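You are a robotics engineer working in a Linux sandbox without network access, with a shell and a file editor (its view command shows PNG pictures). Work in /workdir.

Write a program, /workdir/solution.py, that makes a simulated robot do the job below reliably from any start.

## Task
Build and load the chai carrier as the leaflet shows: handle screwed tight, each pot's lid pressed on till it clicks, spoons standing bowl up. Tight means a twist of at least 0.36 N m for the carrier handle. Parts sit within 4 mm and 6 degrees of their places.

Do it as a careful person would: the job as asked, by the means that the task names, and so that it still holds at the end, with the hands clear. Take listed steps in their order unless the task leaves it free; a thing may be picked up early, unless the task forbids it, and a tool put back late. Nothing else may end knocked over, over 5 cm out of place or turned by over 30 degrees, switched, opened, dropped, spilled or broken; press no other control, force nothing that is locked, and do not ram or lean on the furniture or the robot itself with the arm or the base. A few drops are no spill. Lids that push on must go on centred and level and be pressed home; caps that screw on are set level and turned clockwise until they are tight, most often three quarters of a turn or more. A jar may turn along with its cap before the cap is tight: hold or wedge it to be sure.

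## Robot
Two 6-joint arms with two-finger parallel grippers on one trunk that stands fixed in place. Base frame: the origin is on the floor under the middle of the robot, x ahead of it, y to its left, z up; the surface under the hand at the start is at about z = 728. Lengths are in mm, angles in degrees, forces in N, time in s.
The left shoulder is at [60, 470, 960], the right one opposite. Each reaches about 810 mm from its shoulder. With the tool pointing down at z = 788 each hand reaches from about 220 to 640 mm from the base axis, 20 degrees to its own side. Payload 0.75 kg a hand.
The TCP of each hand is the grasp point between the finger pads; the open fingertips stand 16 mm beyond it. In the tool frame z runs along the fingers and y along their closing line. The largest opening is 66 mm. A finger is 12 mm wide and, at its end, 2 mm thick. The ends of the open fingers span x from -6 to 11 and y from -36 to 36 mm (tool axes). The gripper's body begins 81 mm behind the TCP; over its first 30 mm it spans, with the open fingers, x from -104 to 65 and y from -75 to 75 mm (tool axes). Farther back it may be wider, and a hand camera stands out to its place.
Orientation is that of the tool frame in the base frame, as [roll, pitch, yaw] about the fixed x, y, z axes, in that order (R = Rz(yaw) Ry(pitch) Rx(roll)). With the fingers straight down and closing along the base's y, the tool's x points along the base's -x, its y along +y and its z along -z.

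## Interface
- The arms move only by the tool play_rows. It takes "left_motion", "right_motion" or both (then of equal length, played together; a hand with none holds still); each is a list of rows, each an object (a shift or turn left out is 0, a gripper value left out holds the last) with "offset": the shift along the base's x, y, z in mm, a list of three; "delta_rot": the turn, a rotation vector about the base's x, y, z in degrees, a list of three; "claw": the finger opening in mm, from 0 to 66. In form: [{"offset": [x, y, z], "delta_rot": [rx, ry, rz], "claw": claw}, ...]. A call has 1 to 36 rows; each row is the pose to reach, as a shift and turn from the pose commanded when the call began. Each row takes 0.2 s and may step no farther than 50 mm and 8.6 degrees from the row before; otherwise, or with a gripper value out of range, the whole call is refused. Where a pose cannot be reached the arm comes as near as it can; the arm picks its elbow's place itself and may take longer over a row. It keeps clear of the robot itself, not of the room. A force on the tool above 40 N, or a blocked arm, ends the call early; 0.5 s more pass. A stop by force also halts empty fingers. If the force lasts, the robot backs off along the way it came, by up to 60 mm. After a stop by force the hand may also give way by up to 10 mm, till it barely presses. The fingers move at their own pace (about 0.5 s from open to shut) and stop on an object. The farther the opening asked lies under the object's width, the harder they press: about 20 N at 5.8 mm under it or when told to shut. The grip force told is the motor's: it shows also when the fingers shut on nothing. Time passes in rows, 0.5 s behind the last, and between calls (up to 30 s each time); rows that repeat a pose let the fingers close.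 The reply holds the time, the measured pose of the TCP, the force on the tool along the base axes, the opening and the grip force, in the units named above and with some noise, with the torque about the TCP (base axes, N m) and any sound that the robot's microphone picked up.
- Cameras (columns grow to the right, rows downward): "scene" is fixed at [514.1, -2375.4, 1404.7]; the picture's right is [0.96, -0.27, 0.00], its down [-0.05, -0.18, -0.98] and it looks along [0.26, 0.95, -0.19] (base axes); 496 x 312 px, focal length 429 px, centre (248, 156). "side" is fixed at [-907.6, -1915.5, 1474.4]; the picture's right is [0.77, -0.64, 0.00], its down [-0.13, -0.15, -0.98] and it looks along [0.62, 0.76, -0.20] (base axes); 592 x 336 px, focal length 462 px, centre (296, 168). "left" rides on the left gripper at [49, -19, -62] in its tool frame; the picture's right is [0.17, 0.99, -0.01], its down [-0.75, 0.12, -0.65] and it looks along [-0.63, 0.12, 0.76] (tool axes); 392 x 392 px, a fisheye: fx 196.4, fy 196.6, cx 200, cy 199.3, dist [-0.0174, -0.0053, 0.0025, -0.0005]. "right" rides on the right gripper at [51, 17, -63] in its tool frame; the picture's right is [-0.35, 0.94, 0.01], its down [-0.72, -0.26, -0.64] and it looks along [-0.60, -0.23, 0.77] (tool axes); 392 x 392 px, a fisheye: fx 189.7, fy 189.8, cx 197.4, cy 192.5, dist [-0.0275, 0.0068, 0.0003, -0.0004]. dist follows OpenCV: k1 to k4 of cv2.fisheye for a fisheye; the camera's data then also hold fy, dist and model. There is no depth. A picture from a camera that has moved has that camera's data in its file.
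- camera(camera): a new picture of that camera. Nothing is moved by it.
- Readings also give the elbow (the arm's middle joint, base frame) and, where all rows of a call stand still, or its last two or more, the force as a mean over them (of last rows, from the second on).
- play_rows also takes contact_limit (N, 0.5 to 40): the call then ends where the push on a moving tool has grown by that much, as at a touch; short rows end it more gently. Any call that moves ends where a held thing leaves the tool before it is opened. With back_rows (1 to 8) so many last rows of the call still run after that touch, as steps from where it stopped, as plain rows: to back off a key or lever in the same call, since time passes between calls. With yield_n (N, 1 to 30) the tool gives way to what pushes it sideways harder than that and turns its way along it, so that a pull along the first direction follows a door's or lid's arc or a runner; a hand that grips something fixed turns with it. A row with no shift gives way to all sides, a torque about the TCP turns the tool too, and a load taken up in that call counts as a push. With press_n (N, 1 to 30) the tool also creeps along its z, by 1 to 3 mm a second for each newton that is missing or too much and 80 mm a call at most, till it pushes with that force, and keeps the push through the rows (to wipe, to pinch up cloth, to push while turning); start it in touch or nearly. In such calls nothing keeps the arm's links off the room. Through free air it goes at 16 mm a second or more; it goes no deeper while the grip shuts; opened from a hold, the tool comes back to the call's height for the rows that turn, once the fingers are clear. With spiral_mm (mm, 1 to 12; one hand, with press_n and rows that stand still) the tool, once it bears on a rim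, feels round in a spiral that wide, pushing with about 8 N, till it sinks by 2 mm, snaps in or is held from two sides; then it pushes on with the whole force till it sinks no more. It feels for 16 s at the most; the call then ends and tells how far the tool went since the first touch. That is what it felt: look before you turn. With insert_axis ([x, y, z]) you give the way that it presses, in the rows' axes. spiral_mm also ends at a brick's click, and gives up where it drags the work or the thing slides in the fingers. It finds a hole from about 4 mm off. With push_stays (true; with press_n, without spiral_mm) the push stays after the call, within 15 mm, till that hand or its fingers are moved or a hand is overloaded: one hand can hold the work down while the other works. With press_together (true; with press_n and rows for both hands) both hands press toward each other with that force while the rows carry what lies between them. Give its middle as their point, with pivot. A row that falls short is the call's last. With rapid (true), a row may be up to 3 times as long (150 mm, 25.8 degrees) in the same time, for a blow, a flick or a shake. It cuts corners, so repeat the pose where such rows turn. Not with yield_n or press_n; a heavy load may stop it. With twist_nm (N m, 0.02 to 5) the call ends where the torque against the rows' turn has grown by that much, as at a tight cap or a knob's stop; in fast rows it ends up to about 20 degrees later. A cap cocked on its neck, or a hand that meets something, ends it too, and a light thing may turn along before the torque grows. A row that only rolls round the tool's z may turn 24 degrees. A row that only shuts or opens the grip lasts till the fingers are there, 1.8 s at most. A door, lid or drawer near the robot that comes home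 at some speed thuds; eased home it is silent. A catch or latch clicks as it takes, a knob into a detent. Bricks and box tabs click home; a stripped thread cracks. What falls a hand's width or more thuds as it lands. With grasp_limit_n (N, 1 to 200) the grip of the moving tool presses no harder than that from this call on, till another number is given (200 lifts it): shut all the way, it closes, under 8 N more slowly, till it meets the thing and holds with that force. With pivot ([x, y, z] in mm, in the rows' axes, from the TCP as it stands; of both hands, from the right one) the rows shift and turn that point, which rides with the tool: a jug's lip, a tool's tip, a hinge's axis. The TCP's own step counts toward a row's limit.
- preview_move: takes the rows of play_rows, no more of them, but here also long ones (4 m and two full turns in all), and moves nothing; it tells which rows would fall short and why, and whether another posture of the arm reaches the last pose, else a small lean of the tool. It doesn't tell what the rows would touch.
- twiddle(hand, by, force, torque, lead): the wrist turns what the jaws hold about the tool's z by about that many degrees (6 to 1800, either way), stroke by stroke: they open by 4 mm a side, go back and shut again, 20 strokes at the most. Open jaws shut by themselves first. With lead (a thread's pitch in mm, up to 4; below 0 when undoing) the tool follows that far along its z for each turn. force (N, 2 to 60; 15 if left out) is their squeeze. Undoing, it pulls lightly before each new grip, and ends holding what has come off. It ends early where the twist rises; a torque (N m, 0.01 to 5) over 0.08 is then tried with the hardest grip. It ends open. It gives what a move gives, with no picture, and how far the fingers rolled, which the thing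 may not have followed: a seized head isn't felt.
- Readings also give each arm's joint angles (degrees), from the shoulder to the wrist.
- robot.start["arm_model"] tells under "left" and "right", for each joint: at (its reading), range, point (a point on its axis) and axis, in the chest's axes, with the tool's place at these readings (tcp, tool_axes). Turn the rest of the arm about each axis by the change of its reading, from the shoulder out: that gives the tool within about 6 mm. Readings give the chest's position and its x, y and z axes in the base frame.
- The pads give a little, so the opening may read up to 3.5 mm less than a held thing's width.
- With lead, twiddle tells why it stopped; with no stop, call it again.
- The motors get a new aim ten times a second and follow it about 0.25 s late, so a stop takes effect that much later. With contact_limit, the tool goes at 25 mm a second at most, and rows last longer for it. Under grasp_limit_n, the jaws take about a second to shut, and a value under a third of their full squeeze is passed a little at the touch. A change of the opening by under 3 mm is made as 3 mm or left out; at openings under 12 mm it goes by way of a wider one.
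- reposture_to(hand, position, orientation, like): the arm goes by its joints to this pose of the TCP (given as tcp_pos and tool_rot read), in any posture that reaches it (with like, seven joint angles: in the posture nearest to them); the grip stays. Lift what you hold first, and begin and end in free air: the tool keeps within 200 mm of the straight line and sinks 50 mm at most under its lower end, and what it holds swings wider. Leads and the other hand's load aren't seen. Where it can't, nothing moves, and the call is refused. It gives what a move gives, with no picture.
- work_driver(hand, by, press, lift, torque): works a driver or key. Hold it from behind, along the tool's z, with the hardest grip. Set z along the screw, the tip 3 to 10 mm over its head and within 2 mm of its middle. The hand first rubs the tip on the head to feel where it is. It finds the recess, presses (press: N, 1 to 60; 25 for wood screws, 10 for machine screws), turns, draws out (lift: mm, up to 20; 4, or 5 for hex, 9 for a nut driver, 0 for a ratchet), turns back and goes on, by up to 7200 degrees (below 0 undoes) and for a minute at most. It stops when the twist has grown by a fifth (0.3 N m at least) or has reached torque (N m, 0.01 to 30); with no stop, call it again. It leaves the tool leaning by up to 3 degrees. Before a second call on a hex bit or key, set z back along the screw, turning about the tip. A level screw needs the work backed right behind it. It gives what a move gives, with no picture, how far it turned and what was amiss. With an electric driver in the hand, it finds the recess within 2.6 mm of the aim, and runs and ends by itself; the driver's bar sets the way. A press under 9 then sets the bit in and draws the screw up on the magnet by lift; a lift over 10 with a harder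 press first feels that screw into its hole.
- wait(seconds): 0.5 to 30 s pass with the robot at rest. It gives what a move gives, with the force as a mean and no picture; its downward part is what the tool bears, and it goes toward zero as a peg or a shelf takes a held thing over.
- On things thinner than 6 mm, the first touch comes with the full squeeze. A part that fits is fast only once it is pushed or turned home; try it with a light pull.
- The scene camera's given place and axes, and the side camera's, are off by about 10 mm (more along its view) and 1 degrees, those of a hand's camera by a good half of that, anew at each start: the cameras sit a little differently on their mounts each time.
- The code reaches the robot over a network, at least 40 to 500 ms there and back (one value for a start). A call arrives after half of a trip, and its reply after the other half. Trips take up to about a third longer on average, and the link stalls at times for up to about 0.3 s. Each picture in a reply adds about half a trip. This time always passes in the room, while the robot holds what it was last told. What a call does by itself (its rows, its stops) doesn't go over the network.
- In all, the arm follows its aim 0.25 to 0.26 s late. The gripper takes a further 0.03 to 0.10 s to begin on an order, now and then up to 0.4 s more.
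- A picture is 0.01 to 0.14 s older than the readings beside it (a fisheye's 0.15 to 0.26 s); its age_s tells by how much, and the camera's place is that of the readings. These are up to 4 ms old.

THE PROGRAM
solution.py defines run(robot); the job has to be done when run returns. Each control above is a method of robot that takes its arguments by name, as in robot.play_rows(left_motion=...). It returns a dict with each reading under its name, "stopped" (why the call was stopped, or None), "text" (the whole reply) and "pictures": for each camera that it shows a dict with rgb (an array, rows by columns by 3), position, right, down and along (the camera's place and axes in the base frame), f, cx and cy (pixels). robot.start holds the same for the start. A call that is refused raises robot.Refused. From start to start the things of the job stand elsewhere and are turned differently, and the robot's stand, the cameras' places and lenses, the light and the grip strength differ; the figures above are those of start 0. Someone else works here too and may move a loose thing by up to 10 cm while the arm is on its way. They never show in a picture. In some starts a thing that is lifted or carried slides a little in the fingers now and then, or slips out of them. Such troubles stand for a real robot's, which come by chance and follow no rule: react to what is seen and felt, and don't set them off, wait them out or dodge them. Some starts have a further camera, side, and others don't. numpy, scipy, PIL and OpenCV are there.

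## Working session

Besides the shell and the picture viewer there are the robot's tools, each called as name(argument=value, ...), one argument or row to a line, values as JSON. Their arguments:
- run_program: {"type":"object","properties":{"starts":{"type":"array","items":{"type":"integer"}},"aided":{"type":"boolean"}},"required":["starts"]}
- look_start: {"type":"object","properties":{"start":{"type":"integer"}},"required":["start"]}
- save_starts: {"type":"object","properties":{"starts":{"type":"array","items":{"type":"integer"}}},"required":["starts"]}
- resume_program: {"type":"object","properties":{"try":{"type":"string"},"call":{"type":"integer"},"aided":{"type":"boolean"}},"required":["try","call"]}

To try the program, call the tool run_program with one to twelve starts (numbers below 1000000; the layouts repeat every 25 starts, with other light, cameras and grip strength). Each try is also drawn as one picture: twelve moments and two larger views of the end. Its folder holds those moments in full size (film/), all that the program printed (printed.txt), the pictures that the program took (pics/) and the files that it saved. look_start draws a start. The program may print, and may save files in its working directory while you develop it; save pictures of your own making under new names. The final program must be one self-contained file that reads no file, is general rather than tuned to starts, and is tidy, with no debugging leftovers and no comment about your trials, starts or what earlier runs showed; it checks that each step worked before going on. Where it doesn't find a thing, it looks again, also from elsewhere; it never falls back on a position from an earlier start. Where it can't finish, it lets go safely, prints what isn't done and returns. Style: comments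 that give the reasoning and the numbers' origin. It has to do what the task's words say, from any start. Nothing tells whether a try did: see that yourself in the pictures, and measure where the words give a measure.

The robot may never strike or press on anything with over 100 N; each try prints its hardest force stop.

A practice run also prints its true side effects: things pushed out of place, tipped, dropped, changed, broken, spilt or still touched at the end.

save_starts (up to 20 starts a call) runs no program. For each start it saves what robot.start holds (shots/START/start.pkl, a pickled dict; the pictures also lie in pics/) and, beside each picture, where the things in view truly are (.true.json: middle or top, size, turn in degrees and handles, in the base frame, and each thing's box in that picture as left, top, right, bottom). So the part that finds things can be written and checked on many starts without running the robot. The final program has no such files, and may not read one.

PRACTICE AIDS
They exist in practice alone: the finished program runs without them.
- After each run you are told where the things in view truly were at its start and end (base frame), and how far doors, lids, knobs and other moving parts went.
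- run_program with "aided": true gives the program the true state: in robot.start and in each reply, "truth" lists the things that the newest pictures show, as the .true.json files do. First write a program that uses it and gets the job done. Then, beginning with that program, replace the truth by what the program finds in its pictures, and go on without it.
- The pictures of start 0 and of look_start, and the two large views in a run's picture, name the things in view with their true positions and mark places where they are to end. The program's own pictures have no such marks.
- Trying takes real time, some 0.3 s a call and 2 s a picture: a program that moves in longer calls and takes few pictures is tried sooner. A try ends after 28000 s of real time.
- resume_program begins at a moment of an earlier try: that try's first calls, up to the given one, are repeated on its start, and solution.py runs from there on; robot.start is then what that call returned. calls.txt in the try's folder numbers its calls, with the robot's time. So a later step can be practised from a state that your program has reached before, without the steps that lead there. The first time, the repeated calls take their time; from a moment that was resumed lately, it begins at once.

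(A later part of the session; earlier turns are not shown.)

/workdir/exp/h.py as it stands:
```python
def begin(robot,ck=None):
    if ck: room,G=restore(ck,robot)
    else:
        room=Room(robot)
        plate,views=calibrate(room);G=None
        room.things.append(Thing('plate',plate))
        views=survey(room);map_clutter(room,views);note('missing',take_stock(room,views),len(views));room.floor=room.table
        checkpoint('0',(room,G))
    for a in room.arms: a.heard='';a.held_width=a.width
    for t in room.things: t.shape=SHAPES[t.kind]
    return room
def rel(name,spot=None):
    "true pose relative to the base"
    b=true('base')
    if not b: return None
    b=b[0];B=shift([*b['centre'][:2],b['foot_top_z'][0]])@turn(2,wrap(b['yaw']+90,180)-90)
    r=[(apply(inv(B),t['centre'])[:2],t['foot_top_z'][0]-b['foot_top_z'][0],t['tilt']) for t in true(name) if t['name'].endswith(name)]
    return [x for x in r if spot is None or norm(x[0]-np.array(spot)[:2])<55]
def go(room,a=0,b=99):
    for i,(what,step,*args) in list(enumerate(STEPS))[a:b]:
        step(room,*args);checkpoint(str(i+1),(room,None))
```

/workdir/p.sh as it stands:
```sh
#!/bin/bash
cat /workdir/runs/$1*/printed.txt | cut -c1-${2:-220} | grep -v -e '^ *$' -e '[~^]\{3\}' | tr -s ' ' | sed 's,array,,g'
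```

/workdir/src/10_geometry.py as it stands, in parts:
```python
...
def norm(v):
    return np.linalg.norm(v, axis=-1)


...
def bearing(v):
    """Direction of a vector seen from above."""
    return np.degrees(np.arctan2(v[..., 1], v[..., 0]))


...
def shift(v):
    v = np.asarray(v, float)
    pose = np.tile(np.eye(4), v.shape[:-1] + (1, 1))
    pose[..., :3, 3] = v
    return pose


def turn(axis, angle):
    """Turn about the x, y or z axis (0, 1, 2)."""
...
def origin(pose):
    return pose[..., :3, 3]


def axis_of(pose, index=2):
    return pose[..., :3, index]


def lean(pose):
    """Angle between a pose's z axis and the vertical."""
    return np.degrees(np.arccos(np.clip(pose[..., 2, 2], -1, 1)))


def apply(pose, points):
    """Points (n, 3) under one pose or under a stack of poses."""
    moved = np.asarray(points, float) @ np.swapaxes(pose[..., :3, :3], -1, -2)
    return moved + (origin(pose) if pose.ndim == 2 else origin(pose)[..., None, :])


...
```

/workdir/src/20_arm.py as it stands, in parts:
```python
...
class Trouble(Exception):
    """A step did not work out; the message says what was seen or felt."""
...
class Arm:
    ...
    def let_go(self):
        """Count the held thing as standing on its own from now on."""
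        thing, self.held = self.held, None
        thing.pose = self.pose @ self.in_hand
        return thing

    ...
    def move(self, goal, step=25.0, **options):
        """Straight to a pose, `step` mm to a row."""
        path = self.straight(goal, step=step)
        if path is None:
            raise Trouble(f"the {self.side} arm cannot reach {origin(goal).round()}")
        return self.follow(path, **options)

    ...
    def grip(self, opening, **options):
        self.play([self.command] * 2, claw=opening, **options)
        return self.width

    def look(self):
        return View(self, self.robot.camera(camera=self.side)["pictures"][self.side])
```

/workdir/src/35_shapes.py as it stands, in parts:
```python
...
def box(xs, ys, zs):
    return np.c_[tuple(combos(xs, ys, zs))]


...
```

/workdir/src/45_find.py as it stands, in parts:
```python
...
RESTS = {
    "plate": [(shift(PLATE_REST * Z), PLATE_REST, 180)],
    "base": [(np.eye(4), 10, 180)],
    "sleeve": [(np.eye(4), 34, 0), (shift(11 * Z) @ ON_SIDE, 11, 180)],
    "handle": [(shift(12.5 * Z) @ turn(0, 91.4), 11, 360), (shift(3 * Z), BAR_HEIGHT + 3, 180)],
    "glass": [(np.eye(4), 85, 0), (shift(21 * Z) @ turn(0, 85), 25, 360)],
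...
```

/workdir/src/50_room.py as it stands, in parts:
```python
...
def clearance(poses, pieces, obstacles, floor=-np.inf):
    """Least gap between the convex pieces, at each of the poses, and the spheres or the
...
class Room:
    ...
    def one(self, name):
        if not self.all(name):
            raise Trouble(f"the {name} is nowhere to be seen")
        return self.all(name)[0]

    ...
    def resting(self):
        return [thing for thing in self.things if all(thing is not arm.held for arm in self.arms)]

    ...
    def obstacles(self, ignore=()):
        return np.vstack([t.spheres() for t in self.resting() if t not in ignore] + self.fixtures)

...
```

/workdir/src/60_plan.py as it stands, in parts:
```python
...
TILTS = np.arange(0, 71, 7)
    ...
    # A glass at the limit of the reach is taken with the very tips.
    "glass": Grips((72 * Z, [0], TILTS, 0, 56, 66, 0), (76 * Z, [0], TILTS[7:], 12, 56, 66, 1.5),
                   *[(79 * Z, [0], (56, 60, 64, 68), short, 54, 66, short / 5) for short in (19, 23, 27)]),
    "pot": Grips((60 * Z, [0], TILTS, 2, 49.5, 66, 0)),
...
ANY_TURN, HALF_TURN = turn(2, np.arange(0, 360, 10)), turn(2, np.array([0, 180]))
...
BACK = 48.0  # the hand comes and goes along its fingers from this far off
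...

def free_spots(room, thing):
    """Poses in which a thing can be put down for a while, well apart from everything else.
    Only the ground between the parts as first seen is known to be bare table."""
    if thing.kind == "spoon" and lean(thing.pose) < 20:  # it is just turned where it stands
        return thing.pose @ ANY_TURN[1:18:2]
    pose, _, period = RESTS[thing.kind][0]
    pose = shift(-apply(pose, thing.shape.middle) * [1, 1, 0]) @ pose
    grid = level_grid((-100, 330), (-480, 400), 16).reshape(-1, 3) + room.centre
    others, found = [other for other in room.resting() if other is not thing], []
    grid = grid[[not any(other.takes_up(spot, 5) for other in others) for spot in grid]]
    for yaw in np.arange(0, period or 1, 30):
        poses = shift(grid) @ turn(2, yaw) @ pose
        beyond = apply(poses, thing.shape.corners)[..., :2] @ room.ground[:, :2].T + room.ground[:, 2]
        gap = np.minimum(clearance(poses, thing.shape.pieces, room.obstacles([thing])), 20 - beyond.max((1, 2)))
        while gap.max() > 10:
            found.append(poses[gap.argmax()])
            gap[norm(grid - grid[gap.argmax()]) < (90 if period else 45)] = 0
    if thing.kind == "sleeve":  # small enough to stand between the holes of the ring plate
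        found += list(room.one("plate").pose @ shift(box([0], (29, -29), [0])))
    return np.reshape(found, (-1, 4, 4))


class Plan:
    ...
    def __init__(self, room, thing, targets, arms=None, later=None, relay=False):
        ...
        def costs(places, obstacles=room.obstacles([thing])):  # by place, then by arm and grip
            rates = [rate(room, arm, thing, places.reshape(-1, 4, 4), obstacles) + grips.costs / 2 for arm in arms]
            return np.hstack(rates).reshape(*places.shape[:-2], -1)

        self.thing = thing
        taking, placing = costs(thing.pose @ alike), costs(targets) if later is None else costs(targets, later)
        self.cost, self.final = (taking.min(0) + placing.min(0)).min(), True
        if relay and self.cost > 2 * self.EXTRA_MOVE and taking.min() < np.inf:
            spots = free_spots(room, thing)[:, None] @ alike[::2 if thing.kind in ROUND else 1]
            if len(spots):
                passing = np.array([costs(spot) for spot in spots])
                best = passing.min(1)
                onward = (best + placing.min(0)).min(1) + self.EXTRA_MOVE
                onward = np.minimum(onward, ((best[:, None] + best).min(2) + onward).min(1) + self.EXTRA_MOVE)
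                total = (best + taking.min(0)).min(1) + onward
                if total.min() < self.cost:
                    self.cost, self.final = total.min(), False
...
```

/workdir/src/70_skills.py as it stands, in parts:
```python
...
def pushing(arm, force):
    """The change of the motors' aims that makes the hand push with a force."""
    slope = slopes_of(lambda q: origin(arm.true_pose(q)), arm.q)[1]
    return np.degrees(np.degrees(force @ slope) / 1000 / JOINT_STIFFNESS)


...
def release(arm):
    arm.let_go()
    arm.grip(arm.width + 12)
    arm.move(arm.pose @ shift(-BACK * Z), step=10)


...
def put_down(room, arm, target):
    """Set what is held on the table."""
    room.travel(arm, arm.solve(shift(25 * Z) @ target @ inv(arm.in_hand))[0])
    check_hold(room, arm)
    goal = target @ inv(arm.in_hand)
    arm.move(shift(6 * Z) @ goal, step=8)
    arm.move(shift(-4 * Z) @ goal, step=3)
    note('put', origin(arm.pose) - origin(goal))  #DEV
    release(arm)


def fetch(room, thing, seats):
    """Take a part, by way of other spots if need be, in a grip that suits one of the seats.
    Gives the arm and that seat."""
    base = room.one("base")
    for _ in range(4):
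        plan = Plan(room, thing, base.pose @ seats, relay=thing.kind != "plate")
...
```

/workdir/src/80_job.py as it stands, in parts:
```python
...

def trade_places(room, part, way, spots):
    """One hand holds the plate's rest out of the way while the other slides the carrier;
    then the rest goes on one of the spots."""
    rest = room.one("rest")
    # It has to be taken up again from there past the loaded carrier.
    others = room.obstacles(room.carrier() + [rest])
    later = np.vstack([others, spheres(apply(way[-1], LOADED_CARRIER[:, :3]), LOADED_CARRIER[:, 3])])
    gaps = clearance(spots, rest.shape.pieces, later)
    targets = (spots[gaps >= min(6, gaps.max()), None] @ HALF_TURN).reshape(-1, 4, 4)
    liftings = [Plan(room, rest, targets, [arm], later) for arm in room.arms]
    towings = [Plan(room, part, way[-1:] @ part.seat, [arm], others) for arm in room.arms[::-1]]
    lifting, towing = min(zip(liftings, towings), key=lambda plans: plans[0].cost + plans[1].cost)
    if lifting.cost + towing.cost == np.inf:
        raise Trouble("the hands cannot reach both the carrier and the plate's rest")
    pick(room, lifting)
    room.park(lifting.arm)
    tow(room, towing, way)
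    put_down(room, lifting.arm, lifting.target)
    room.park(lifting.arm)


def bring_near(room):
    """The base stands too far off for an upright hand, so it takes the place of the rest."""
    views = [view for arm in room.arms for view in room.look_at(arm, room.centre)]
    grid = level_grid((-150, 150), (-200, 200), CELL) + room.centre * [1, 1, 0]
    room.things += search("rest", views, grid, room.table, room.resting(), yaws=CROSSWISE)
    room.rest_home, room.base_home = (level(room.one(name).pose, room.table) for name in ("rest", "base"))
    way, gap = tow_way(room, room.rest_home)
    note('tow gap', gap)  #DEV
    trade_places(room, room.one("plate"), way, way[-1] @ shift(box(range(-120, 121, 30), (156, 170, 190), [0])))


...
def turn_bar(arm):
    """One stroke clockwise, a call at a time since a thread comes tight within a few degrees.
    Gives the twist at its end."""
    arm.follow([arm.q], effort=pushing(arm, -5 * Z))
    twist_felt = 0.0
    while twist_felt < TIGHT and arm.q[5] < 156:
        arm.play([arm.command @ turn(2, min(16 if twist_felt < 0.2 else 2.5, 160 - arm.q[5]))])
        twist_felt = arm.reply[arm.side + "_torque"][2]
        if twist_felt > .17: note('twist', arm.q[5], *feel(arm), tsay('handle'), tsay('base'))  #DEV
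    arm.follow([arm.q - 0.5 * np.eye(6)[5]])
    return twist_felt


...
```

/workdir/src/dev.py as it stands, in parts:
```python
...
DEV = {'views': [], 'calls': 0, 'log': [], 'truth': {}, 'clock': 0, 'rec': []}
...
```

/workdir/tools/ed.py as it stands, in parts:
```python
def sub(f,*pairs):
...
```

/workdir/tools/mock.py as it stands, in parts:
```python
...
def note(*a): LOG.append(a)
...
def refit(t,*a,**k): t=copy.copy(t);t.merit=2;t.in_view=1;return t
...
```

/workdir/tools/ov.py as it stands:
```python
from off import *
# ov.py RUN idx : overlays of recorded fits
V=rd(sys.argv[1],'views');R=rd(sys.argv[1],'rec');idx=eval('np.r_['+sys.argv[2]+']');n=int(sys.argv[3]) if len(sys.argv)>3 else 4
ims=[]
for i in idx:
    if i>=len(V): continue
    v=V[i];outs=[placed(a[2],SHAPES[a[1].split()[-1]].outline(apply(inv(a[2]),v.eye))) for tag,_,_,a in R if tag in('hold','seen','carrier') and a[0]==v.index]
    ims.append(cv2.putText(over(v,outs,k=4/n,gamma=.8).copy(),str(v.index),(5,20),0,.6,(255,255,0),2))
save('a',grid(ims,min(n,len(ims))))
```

```bash
cd /workdir && ./p.sh 025 170 | grep -v -e '] at ' -e '] width' -e '] over'
```

```text
[189/0] PLAN plate left True 0.88 14.0 14.0 [131.9 -0. 3.7] [378.1 -33.1 769.5]
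[195/1] seen plate 1.99 [-0.3 1.1 0.6 0. 0. 0.4]
[216/2] stroke 160.42 [-1.3 -1.4 -1.9] [-11.7 -14.8 -9.5] [ 31. -41. -9.] 17.6 33.4 [([379.0, -31.0, 846.0], 72.0, 0)] [([379.0, -31.0, 757.0], -89.0, 0)]
[237/2] stroke 160.31 [-0.2 -1.6 -5.6] [-13.3 -17. 0.1] [ 28. -24. -9.] 16.5 32.9 [([380.0, -29.0, 845.0], -106.0, 0)] [([380.0, -29.0, 757.0], -89.0, 0)]
[258/2] stroke 159.95 [-1.4 -1.7 1.9] [ -8.9 -11.8 -3. ] [38. -9. -7.] 19.7 33.0 [([379.0, -30.0, 844.0], 74.0, 0)] [([379.0, -30.0, 757.0], -89.0, 0)]
[277/2] stroke 159.86 [-0.8 -1.7 -7.8] [4.1 4.4 2.8] [-22. 29. -11.] 16.2 32.7 [([380.0, -30.0, 844.0], -106.0, 0)] [([380.0, -30.0, 757.0], -89.0, 0)]
[296/2] stroke 160.24 [-0.4 -0.6 -3.9] [-12.5 -15.6 -3.1] [ 21. -31. -9.] 17.0 32.8 [([380.0, -30.0, 843.0], 74.0, 0)] [([380.0, -30.0, 757.0], -89.0, 0)]
[315/2] stroke 159.78 [-1.3 -1.1 -6.6] [-12.9 -16.6 -0.1] [ 22. -32. -11.] 16.5 29.5 [([379.0, -30.0, 843.0], -106.0, 0)] [([379.0, -30.0, 757.0], -89.0, 0)]
[335/2] stroke 160.37 [-0.7 -2.1 -7. ] [-13.1 -15.8 -1.3] [ 34. -30. -5.] 16.5 32.7 [([380.0, -30.0, 842.0], 73.0, 0)] [([380.0, -30.0, 757.0], -89.0, 0)]
[356/2] stroke 160.05 [-0.9 -1.8 -5.6] [-1.2 -2.2 3.1] [10. 3. -8.] 16.7 32.4 [([380.0, -28.0, 841.0], -106.0, 0)] [([380.0, -28.0, 757.0], -89.0, 0)]
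[366/2] twist 11.08 [-11.3 -16.4 4. ] [ 30. -15. 22.] 17.3 32.7 [([379.0, -29.0, 841.0], -135.0, 0)] [([379.0, -29.0, 757.0], -89.0, 0)]
[368/2] twist 29.14 [-2.5 -2.5 7.1] [-20. 7. 21.] 17.0 33.0 [([379.0, -29.0, 841.0], -154.0, 0)] [([379.0, -29.0, 757.0], -89.0, 0)]
[369/2] twist 31.95 [-3.8 -5.6 5.6] [13. -2. 26.] 17.0 32.9 [([379.0, -29.0, 841.0], -156.0, 0)] [([379.0, -29.0, 757.0], -89.0, 0)]
[370/2] twist 34.53 [ 8.5 11.3 12.9] [-25. 25. 27.] 17.3 32.8 [([379.0, -29.0, 841.0], -159.0, 0)] [([379.0, -29.0, 757.0], -89.0, 0)]
[371/2] twist 36.64 [-0.8 -0.4 7. ] [20. -1. 28.] 17.0 33.2 [([379.0, -29.0, 841.0], -161.0, 0)] [([379.0, -29.0, 757.0], -89.0, 0)]
[372/2] twist 38.71 [2.6 4.1 7.8] [-14. 23. 35.] 17.0 32.8 [([379.0, -29.0, 841.0], -163.0, 0)] [([379.0, -29.0, 757.0], -89.0, 0)]
[373/2] twist 40.92 [-0.4 -0.7 7.3] [-14. 18. 49.] 17.0 33.3 [([379.0, -29.0, 841.0], -165.0, 0)] [([379.0, -29.0, 757.0], -89.0, 0)]
[374/2] twist 43.3 [-3. -4.5 5.8] [ 8. 3. 55.] 17.0 32.5 [([379.0, -29.0, 841.0], -167.0, 0)] [([379.0, -29.0, 757.0], -89.0, 0)]
[375/2] twist 45.44 [-11.1 -15.1 3.8] [ 29. -11. 67.] 17.3 32.7 [([379.0, -29.0, 841.0], -168.0, 0)] [([379.0, -29.0, 757.0], -89.0, 0)]
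[376/2] stroke 44.95 [-0.3 0.4 -4.5] [0.8 0.2 0.9] [-36. 12. 14.] 17.0 33.5 [([379.0, -29.0, 841.0], -168.0, 0)] [([379.0, -29.0, 757.0], -89.0, 0)]
[380/2] CHECKPOINT 5 call 380 clock 559.5
[380/2] PLAN glass right True 0.73 28.0 28.02 [ 2.2 0. 73.2] [418.5 -81.3 733. ]
[385/3] seen glass 2.18 [ 1.7 -0.1 -0.8 -0. -0. -0. ]
[390/4] hold glass 0.84 82 [ 0. -0.4 0.6 -0.1 -0.3 -0. ] 51.8
[393/5] hold glass 0.69 80 [ 0.2 0.1 -0.7 0.1 0.2 -0. ] 51.8
[393/5] carrier 0.9 238 [ 0.6 -0.8 0.8 -0.1 -0.2 -0.2]
[397/5] enter 1.0 [-0.4 0.3 -6.6] [3.1 3.1 3.2] [-16. 24. 19.] 51.8 32.8
[398/5] down True [0.8 0.8 0.4] [(([48.7, 42.2]), 5.0, 0)]
[401/6] carrier 0.82 271 [ 0.3 0. 1. -0.1 -0. -0.1]
[401/6] INSPECT glass 1.96 0.61 [ 0.9 1. -0. ] 0.94 [(([48.7, 42.2]), 5.0, 0)]
[401/6] CHECKPOINT 6 call 401 clock 596.0
[401/6] PLAN glass right True 0.83 21.04 21.0 [ 2.3 0. 71.1] [337.7 -83.2 732.7]
[405/7] seen glass 2.28 [-0.1 -0.9 0.2 0. 0. -0. ]
[414/8] hold glass 0.86 67 [0.3 0.3 0.6 0. 0.5 0.1] 51.8
[418/9] hold glass 0.7 67 [-0.1 -0.2 0.1 -0.2 0.3 -0.1] 51.8
[418/9] carrier 0.91 226 [ 0. 0.3 -0. 0.1 -0.1 0.1]
[424/9] enter 1.0 [-1.1 0.9 -6.4] [1.9 3. 3.7] [-29. 17. -13.] 51.8 32.8
[425/9] down True [-0.3 1.6 0.9] [(([ 48.3, -38.8]), 4.0, 1)]
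[428/10] carrier 0.95 270 [ 0.6 -0.5 1. 0. -0.1 -0. ]
[428/10] INSPECT glass 1.77 0.64 [-0.2 2. -0. ] 0.41 [(([ 48.3, -39.8]), 5.0, 0)]
[428/10] CHECKPOINT 7 call 428 clock 642.4
[428/10] PLAN glass left True 0.82 21.01 21.0 [-1.2 -2. 71.1] [416.2 17.4 732.7]
[435/11] seen glass 2.37 [-0.3 0.2 0.4 0. 0. 0. ]
[441/12] hold glass 0.84 68 [ 0.5 -0.1 0. 0.2 0.1 0. ] 52.9
[445/13] hold glass 0.73 68 [-0.6 0.2 0.1 -0.1 0.6 0. ] 52.9
[445/13] carrier 0.83 289 [-0.9 0.9 1.3 -0.3 -0.1 0. ]
[450/13] enter 1.0 [-1.3 0.4 -7.1] [ 3.5 -2.9 4.3] [25. 12. -5.] 52.9 32.7
[451/13] down True [ 0.2 -0.4 0.1] [(([-49.3, 40.9]), 4.0, 0)]
[454/14] carrier 0.88 279 [-0.2 -0.5 0.8 -0.3 -0.1 0. ]
[454/14] INSPECT glass 1.73 0.55 [ 0.4 -0.1 -0.3] 0.26 [(([-49.3, 40.9]), 5.0, 0)]
[454/14] CHECKPOINT 8 call 454 clock 689.2
[454/14] PLAN glass left True 0.64 13.97 14.0 [ 1.9 -1.6 71.4] [336.6 17.3 732.6]
[458/15] seen glass 2.31 [ 0.3 -0.4 0.6 -0. 0. -0.1]
[469/16] hold glass 0.77 67 [ 0.1 -0.1 -1.1 -1.1 0.1 -0.3] 53.2
[472/17] hold glass 0.77 67 [-0.3 -0. 0.1 -0.3 0.2 -0.1] 53.2
[472/17] carrier 0.9 281 [ 0.4 0.1 1. -0.1 -0.3 0. ]
[474/17] enter 1.0 [-0.4 1. -7.3] [ 1.5 -3.7 4.5] [23. 17. 8.] 53.2 33.2
[475/17] down True [0.4 0.9 0.3] [(([-50.7, -39.1]), 5.0, 0)]
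[478/18] carrier 0.92 275 [-0. -0. 1.2 -0.1 -0.2 0. ]
[478/18] INSPECT glass 2.02 0.7 [0.7 0.8 0.3] 0.98 [(([-50.7, -39.1]), 5.0, 0)]
[478/18] CHECKPOINT 9 call 478 clock 725.5
[478/18] PLAN glass left True 0.1 0.04 0.0 [ 2.3 -0.9 72. ] [415.5 96.2 732.9]
[483/19] seen glass 2.16 [-0.1 -0. 0.9 -0. 0. -0. ]
[488/20] hold glass 0.79 84 [-0.1 -0. -0.8 -0. -0.4 -0. ] 52.1
[490/21] hold glass 0.74 84 [ 0.1 -0.2 -0.1 0. 0. -0. ] 52.1
[490/21] carrier 0.76 203 [-0.1 0.5 0.3 0.1 0.1 -0.1]
[496/21] enter 1.0 [-0.4 1.8 -9.1] [-2.2 2.2 3.5] [26. 17. 0.] 52.1 33.2
[497/21] down True [-0.3 -0.8 1.5] [(([-127.3, 40.2]), 5.0, 0)]
[500/22] carrier 0.83 199 [0.6 0.8 1.9 0. 0. 0. ]
[500/22] INSPECT glass 2.31 0.68 [-1.6 0.5 1.2] 1.6 [(([-127.3, 40.2]), 5.0, 0)]
[500/22] CHECKPOINT 10 call 500 clock 760.0
[500/22] PLAN glass left True 0.2 7.04 7.0 [ 2.1 -1.2 72.3] [336.8 94.5 733.7]
[503/23] seen glass 1.87 [ 0.4 0.7 0.4 -0. -0. -0. ]
Traceback (most recent call last):
 File "solution.py", line 1912, in run
 try: experiment(Spy(robot))
 File "solution.py", line 1941, in experiment
 go(room,4)
 File "solution.py", line 1937, in go
 step(room,*args);checkpoint(str(i+1),(room,None))
 File "solution.py", line 1767, in load_glass
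 insert(room, min(room.loose("glass"), key=lambda glass: min(Plan(room, glass, targets).cost, 9)
 File "solution.py", line 1618, in insert
 arm, seat = fetch(room, thing, shift(spot) @ (HALF_TURN if thing.kind == "plate" else ANY_TURN))
 File "solution.py", line 1603, in fetch
 pick(room, plan)
 File "solution.py", line 1580, in pick
 grasp(room, plan)
 File "solution.py", line 1523, in grasp
 raise Trouble(f"the fingers closed to {width} mm on the {thing.name}")
<run_path>.Trouble: the fingers closed to 51.0 mm on the glass
real 619 cpu 15
```

```bash
cd /workdir/tools && cat > e.py <<'E'
from ed import sub
sub('60_plan.py',('def free_spots','    if thing.kind == "sleeve"'),'''def free_spots(room, thing, obstacles, least_gap=10):
    """Poses in which a thing can be put down for a while, apart from everything else. Only
    the ground between the parts as first seen is known to be bare table."""
    if thing.kind == "spoon" and lean(thing.pose) < 20:  # it is just turned where it stands
        return thing.pose @ ANY_TURN[1:18:2]
    pose, _, period = RESTS[thing.kind][0]
    pose = shift(-apply(pose, thing.shape.middle) * [1, 1, 0]) @ pose
    grid, found = box(range(-400, 480, 16), range(-96, 330, 16), [0]), []
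    axes = shift(room.centre) @ turn(2, bearing(axis_of(room.one("base").pose, 0)))
    for yaw in np.arange(0, period or 1, 30):
        poses = axes @ shift(grid) @ turn(2, yaw) @ pose
        beyond = apply(poses, thing.shape.corners)[..., :2] @ room.ground[:, :2].T + room.ground[:, 2]
        gap = np.minimum(clearance(poses, thing.shape.pieces, obstacles), least_gap + 10 - beyond.max((1, 2)))
        while gap.max() > least_gap:
            found.append(poses[gap.argmax()])
            gap[norm(grid - grid[gap.argmax()]) < (90 if period == 360 else 40)] = 0
''','spots = free_spots(room, thing)[','spots = free_spots(room, thing, room.obstacles([thing]))[',
'TILTS, 0, 56, 66, 0), (76 * Z, [0], TILTS[7:], 12, 56,','TILTS, 0, 54, 66, 0), (76 * Z, [0], TILTS[7:], 12, 54,','short, 54, 66','short, 52, 66')
sub('70_skills.py','''    note('put', origin(arm.pose) - origin(goal))  #DEV
    release(arm)
''','''    note('put', origin(arm.pose) - origin(goal))  #DEV
    thing = release(arm)
    thing.pose = target
    found = refit(thing, [arm.look()], room.resting())
    note('set down', found.merit, found.middle - thing.middle)  #DEV
    if found.merit < 1:
        raise Trouble(f"the {thing.name} is not where it was put down")
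    thing.pose = found.pose
''','''    arm.let_go()
    arm.grip(arm.width + 12)
    arm.move(arm.pose @ shift(-BACK * Z), step=10)
''','''    thing = arm.let_go()
    arm.grip(arm.width + 12)
    arm.move(arm.pose @ shift(-BACK * Z), step=10)
    return thing
''')
sub('80_job.py','way, spots):','way, spots=None):','on one of the spots."""','on one of the spots, or anywhere free."""',
('    gaps = clearance(spots','    liftings ='),'''    if spots is None:
        spots = free_spots(room, rest, later, 4)
    targets = (spots[:, None] @ HALF_TURN).reshape(-1, 4, 4)
''',', way[-1] @ shift(box(range(-120, 121, 30), (156, 170, 190), [0]))','','pushing(arm, -5 * Z)','pushing(arm, -3 * Z)')
E
python3 e.py; cd ..; cat > exp/e9.py <<'E'
def experiment(robot):
    go(begin(robot,'/workdir/runs/025_start1/ck_10.pkl'),10)
E
./build.sh exp/h.py exp/e9.py; cat > q.sh <<'E'
#!/bin/bash
/workdir/p.sh $1 ${2:-150} | grep -v -e '] at ' -e '] width' -e '] over' -e '] carrier' -e '] twist' -e '] stroke'
E
chmod +x q.sh; (cd tools; OMP_NUM_THREADS=1 nohup python3 mock.py 0 "[5,5,21,21,23,23,2,2,10,10,13,13,16,16,18,18,7,7,22,22,4,4,17,17]" > /tmp/m.txt 2>&1 &)
```

```text
(no output)
```

resume_program(
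  try="025_start1",
  call=500,
  aided=true,
)

```text
start 1: the program ran to its end; ended at 897 s after 83 calls; force stops 0; side effects: none; picture: runs/026_start1/film.png
truly, at the start (base frame, mm): carrier base middle [566.0, -40.0, 757.0], turned -84.0 degrees; spacer sleeve middle [516.0, -291.0, 746.0], turned -34.0 degrees; ring plate middle [379.0, -43.0, 746.0], turned 92.0 degrees; cutting glass middle [344.0, 206.0, 771.0], turned -131.0 degrees; cutting glass middle [715.0, -369.0, 771.0], turned -26.0 degrees; cutting glass middle [532.0, 194.0, 771.0], turned 2.0 degrees; cutting glass middle [480.0, 296.0, 771.0], turned -136.0 degrees; cutting glass middle [419.0, -254.0, 771.0], turned -137.0 degrees; cutting glass middle [610.0, 317.0, 771.0], turned 9.0 degrees; white sugar pot middle [645.0, 257.0, 764.0], turned -180.0 degrees; green fennel pot middle [300.0, 313.0, 764.0], turned -36.0 degrees; stirring spoon middle [345.0, -321.0, 795.0], turned -37.0 degrees; stirring spoon middle [352.0, -362.0, 795.0], turned -47.0 degrees; carrier handle middle [347.0, -403.0, 740.0], turned 73.0 degrees; white pot lid middle [477.0, -378.0, 742.0], turned -88.0 degrees; green pot lid middle [654.0, -319.0, 742.0], turned 172.0 degrees
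truly, at the end (base frame, mm): carrier base middle [379.0, -29.0, 757.0], turned -89.0 degrees; ring plate middle [380.0, -29.0, 769.0], turned 91.0 degrees; cutting glass middle [339.0, 21.0, 776.0], turned 60.0 degrees; cutting glass middle [422.0, -78.0, 776.0], turned 84.0 degrees; cutting glass middle [419.0, 21.0, 776.0], turned -137.0 degrees; cutting glass middle [420.0, 102.0, 781.0], turned -166.0 degrees; cutting glass middle [340.0, -78.0, 776.0], turned 64.0 degrees; cutting glass middle [338.0, 97.0, 776.0], turned -11.0 degrees; white sugar pot middle [424.0, -158.0, 769.0], turned 118.0 degrees; green fennel pot middle [533.0, -24.0, 764.0], turned 105.0 degrees; stirring spoon middle [345.0, -319.0, 795.0], turned -37.0 degrees; stirring spoon middle [352.0, -361.0, 795.0], turned -47.0 degrees; carrier handle middle [379.0, -29.0, 841.0], turned -168.0 degrees; white pot lid middle [477.0, -378.0, 742.0], turned -88.0 degrees; green pot lid middle [654.0, -319.0, 742.0], turned 172.0 degrees; plate rest middle [561.0, 20.0, 737.0], turned -84.0 degrees
```

```bash
cd /workdir && ./q.sh 026; cat /tmp/m.txt
```

```text
[500/0] PLAN glass left True 0.2 7.04 7.0 [ 2.1 -1.2 72.3] [336.8 94.5 733.7]
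[503/1] seen glass 1.9 [ 0.6 0.5 0.4 0. -0. -0. ]
[509/2] hold glass 0.78 84 [-0.9 -0. -0.3 0.4 -0.3 -0.1] 51.0
[512/3] hold glass 0.75 84 [ 0.1 -0.3 -0.1 -0.2 -0. -0. ] 51.0
[516/3] enter 1.0 [ 0.4 0.8 -8.2] [ 1.4 -2.5 3. ] [25. 18. 6.] 51.0 33.0
[517/3] down True [ 0.3 -0.7 -0.4] [(([-126.7, -38.8]), 5.0, 0)]
[520/4] INSPECT glass 1.88 0.63 [-0.4 0.2 0.5] 1.79 [(([-126.7, -38.8]), 5.0, 0)]
[520/4] CHECKPOINT 11 call 520 clock 787.7
[520/4] PLAN white pot left False 5.56 14.03 14.0 [ 1.8 -0.7 62.5] [325.5 193.1 727.8]
[523/5] seen white pot 2.5 [ 0.9 -0.1 -0.6 -0. -0. -0.1]
[529/6] hold white pot 0.97 66 [-1.1 0.3 -0.1 0.6 0.5 -0.1] 47.8
[532/7] hold white pot 1.0 66 [-0. 0.2 0.2 0.3 0.1 -0.1] 47.8
[534/7] put [ 0. 0.4 -0.1]
[537/8] set down 2.41 [ 0.1 1.9 -0.2]
[537/8] PLAN white pot right True 2.53 41.99 42.0 [-0.5 0. 63.2] [ 419.4 -159.5 733.4]
[543/9] seen white pot 2.62 [ 0.6 1.7 0.4 -0. 0. -0. ]
[549/10] hold white pot 0.88 72 [-1.5 -0. 1.6 -0. 1.8 0. ] 48.3
[552/11] hold white pot 0.92 70 [ 0.8 -0.2 -1.8 -0.2 -1.6 0.2] 48.3
[558/11] enter 1.0 [ 1.4 1.2 -0.9] [ 1.6 -0.5 8.9] [-10. 13. 13.] 48.1 32.8
[559/11] enter 1.8 [-2.8 1.9 -3.3] [14.4 8.1 -3. ] [ 7. 19. 26.] 48.1 31.9
[560/11] enter 2.6 [-2.1 2.3 -3.9] [-14.3 -4.3 4.6] [ 1. -18. -29.] 48.1 32.7
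[561/11] down True [-0.5 2.1 1.2] [(([128.8, 42.8]), 4.0, 4)]
[564/12] INSPECT white pot 2.14 0.62 [ 0. 1.1 -2. ] 2.59 [(([129.8, 42.7]), 5.0, 0)]
[564/12] CHECKPOINT 12 call 564 clock 862.0
[564/12] PLAN green pot left False 5.3 21.01 21.0 [ 2.6 -1.5 61. ] [504.4 -12.4 727.8]
[569/13] seen green pot 1.61 [-0.6 2. -0.1 -0. 0. 0. ]
[575/14] hold green pot 0.92 26 [ -5.1 0.6 4.1 -0.1 -17.6 0.1] 47.8
[578/15] hold green pot 1.0 26 [ 1.1 -0.4 -0.3 0. -6.2 -0.1] 47.8
[580/15] put [17.2 5.5 21. ]
[581/15] !!MOVED green fennel pot [527.0, -11.0, 793.0] [533.0, -24.0, 764.0] 0 hands [53, 483]
[583/16] set down 0 [-2.2 -3.3 -0. ]
Traceback (most recent call last):
 File "solution.py", line 1919, in run
 try: experiment(Spy(robot))
 File "solution.py", line 1946, in experiment
 go(begin(robot,'/workdir/runs/025_start1/ck_10.pkl'),10)
 File "solution.py", line 1944, in go
 step(room,*args);checkpoint(str(i+1),(room,None))
 File "solution.py", line 1779, in load_pot
 insert(room, room.one(colour + " pot"), [128, y, TRAY_FLOOR])
 File "solution.py", line 1624, in insert
 arm, seat = fetch(room, thing, shift(spot) @ (HALF_TURN if thing.kind == "plate" else ANY_TURN))
 File "solution.py", line 1618, in fetch
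 put_down(room, plan.arm, plan.target)
 File "solution.py", line 1598, in put_down
 raise Trouble(f"the {thing.name} is not where it was put down")
<run_path>.Trouble: the green pot is not where it was put down
real 132 cpu 8
5 cpu18 sim818 slr14/14>:5.1 gap20 
21 cpu10 sim403 har5/90:6.5 gll0/0:inf gap18 FAIL glass 1 in its hole: no hand can get at the glass @insert>fetch>pick>grasp>grasp
23 cpu4 sim76 gap13 FAIL the carrier within reach: the hands cannot reach both the carrier and the plate's rest @trade_places
2 cpu22 sim805 slr28/28>:4.5 har23/70:4.3 gap20 
10 cpu23 sim816 slr14/14>:4.3 gap19 
13 cpu21 sim825 slr0/0>:4.5 har33/70:4.6 spr56/56:5.6 gap27 
16 cpu27 sim801 slr0/0>:3.8 har14/76:5.4 gap20 
18 cpu20 sim850 pol0/0>:3.7 gap6 
7 cpu6 sim136 hal129/35:inf gap14 FAIL the handle on the stud: no hand can get at the handle @insert>fetch>pick>grasp>grasp
22 cpu19 sim842 pol7/7>:3.7 gap30 
4 cpu23 sim830 pol28/28>:4.4 gap19 
17 cpu21 sim803 har14/77:4.5 pol35/35>:4.9 gap12 
```

```bash
cd /workdir/tools; python3 ov.py '026*' 9:17 4
```

```text
(no output)
```

View /workdir/view/a.png

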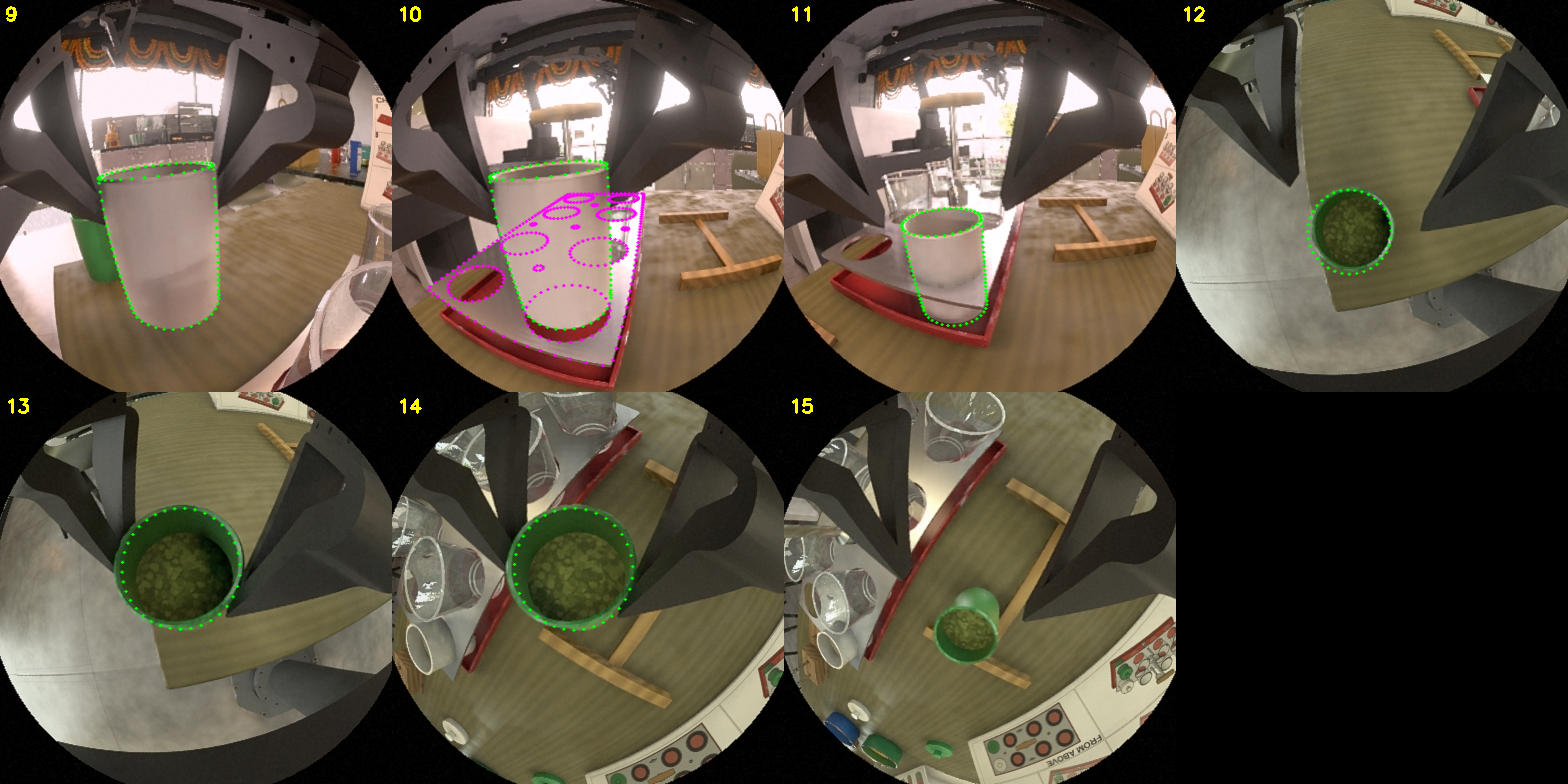

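```bash
cd /workdir && ls src exp tools && wc -l src/* && cat build.sh && cat exp/h.py exp/e9.py
```

```text
exp:
e1.py
e2.py
e3.py
e4.py
e5.py
e6.py
e7.py
e8.py
e9.py
h.py

src:
10_geometry.py
20_arm.py
30_view.py
35_shapes.py
40_calib.py
45_find.py
50_room.py
55_survey.py
60_plan.py
70_skills.py
80_job.py
dev.py

tools:
an1.py
an2.py
an3.py
an3b.py
an3c.py
an4.py
an5.py
an6.py
cam0.py
common.py
dims.py
e.py
ed.py
exp_head.py
kin0.py
mock.py
off.py
ov.py
par.sh
sheet.py
t1.py
t10.py
t11.py
t12.py
t13.py
t14.py
t15.py
t16.py
t17.py
t18.py
t19.py
t2.py
t20.py
t21.py
t3.py
t4.py
t5.py
t6.py
t7.py
t8.py
t9.py
  124 src/10_geometry.py
  212 src/20_arm.py
  228 src/30_view.py
  175 src/35_shapes.py
  140 src/40_calib.py
  178 src/45_find.py
  192 src/50_room.py
   54 src/55_survey.py
  145 src/60_plan.py
  217 src/70_skills.py
  196 src/80_job.py
   62 src/dev.py
 1923 total
#!/bin/bash
# build.sh exp/file.py -> dev build ; build.sh -> final build
cd /workdir
if [ -n "$1" ]; then cat src/[0-9]*.py src/dev.py "$@" > solution.py; else cat src/[0-9]*.py | grep -v '#DEV' > solution.py; fi
python3 -c "exec(open('solution.py').read())"
def begin(robot,ck=None):
    if ck: room,G=restore(ck,robot)
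    else:
        room=Room(robot)
        plate,views=calibrate(room);G=None
        room.things.append(Thing('plate',plate))
        views=survey(room);map_clutter(room,views);note('missing',take_stock(room,views),len(views));room.floor=room.table
        checkpoint('0',(room,G))
    for a in room.arms: a.heard='';a.held_width=a.width
    for t in room.things: t.shape=SHAPES[t.kind]
    return room
def rel(name,spot=None):
    "true pose relative to the base"
    b=true('base')
    if not b: return None
    b=b[0];B=shift([*b['centre'][:2],b['foot_top_z'][0]])@turn(2,wrap(b['yaw']+90,180)-90)
    r=[(apply(inv(B),t['centre'])[:2],t['foot_top_z'][0]-b['foot_top_z'][0],t['tilt']) for t in true(name) if t['name'].endswith(name)]
    return [x for x in r if spot is None or norm(x[0]-np.array(spot)[:2])<55]
def go(room,a=0,b=99):
    for i,(what,step,*args) in list(enumerate(STEPS))[a:b]:
        step(room,*args);checkpoint(str(i+1),(room,None))
def experiment(robot):
    go(begin(robot,'/workdir/runs/025_start1/ck_10.pkl'),10)
```

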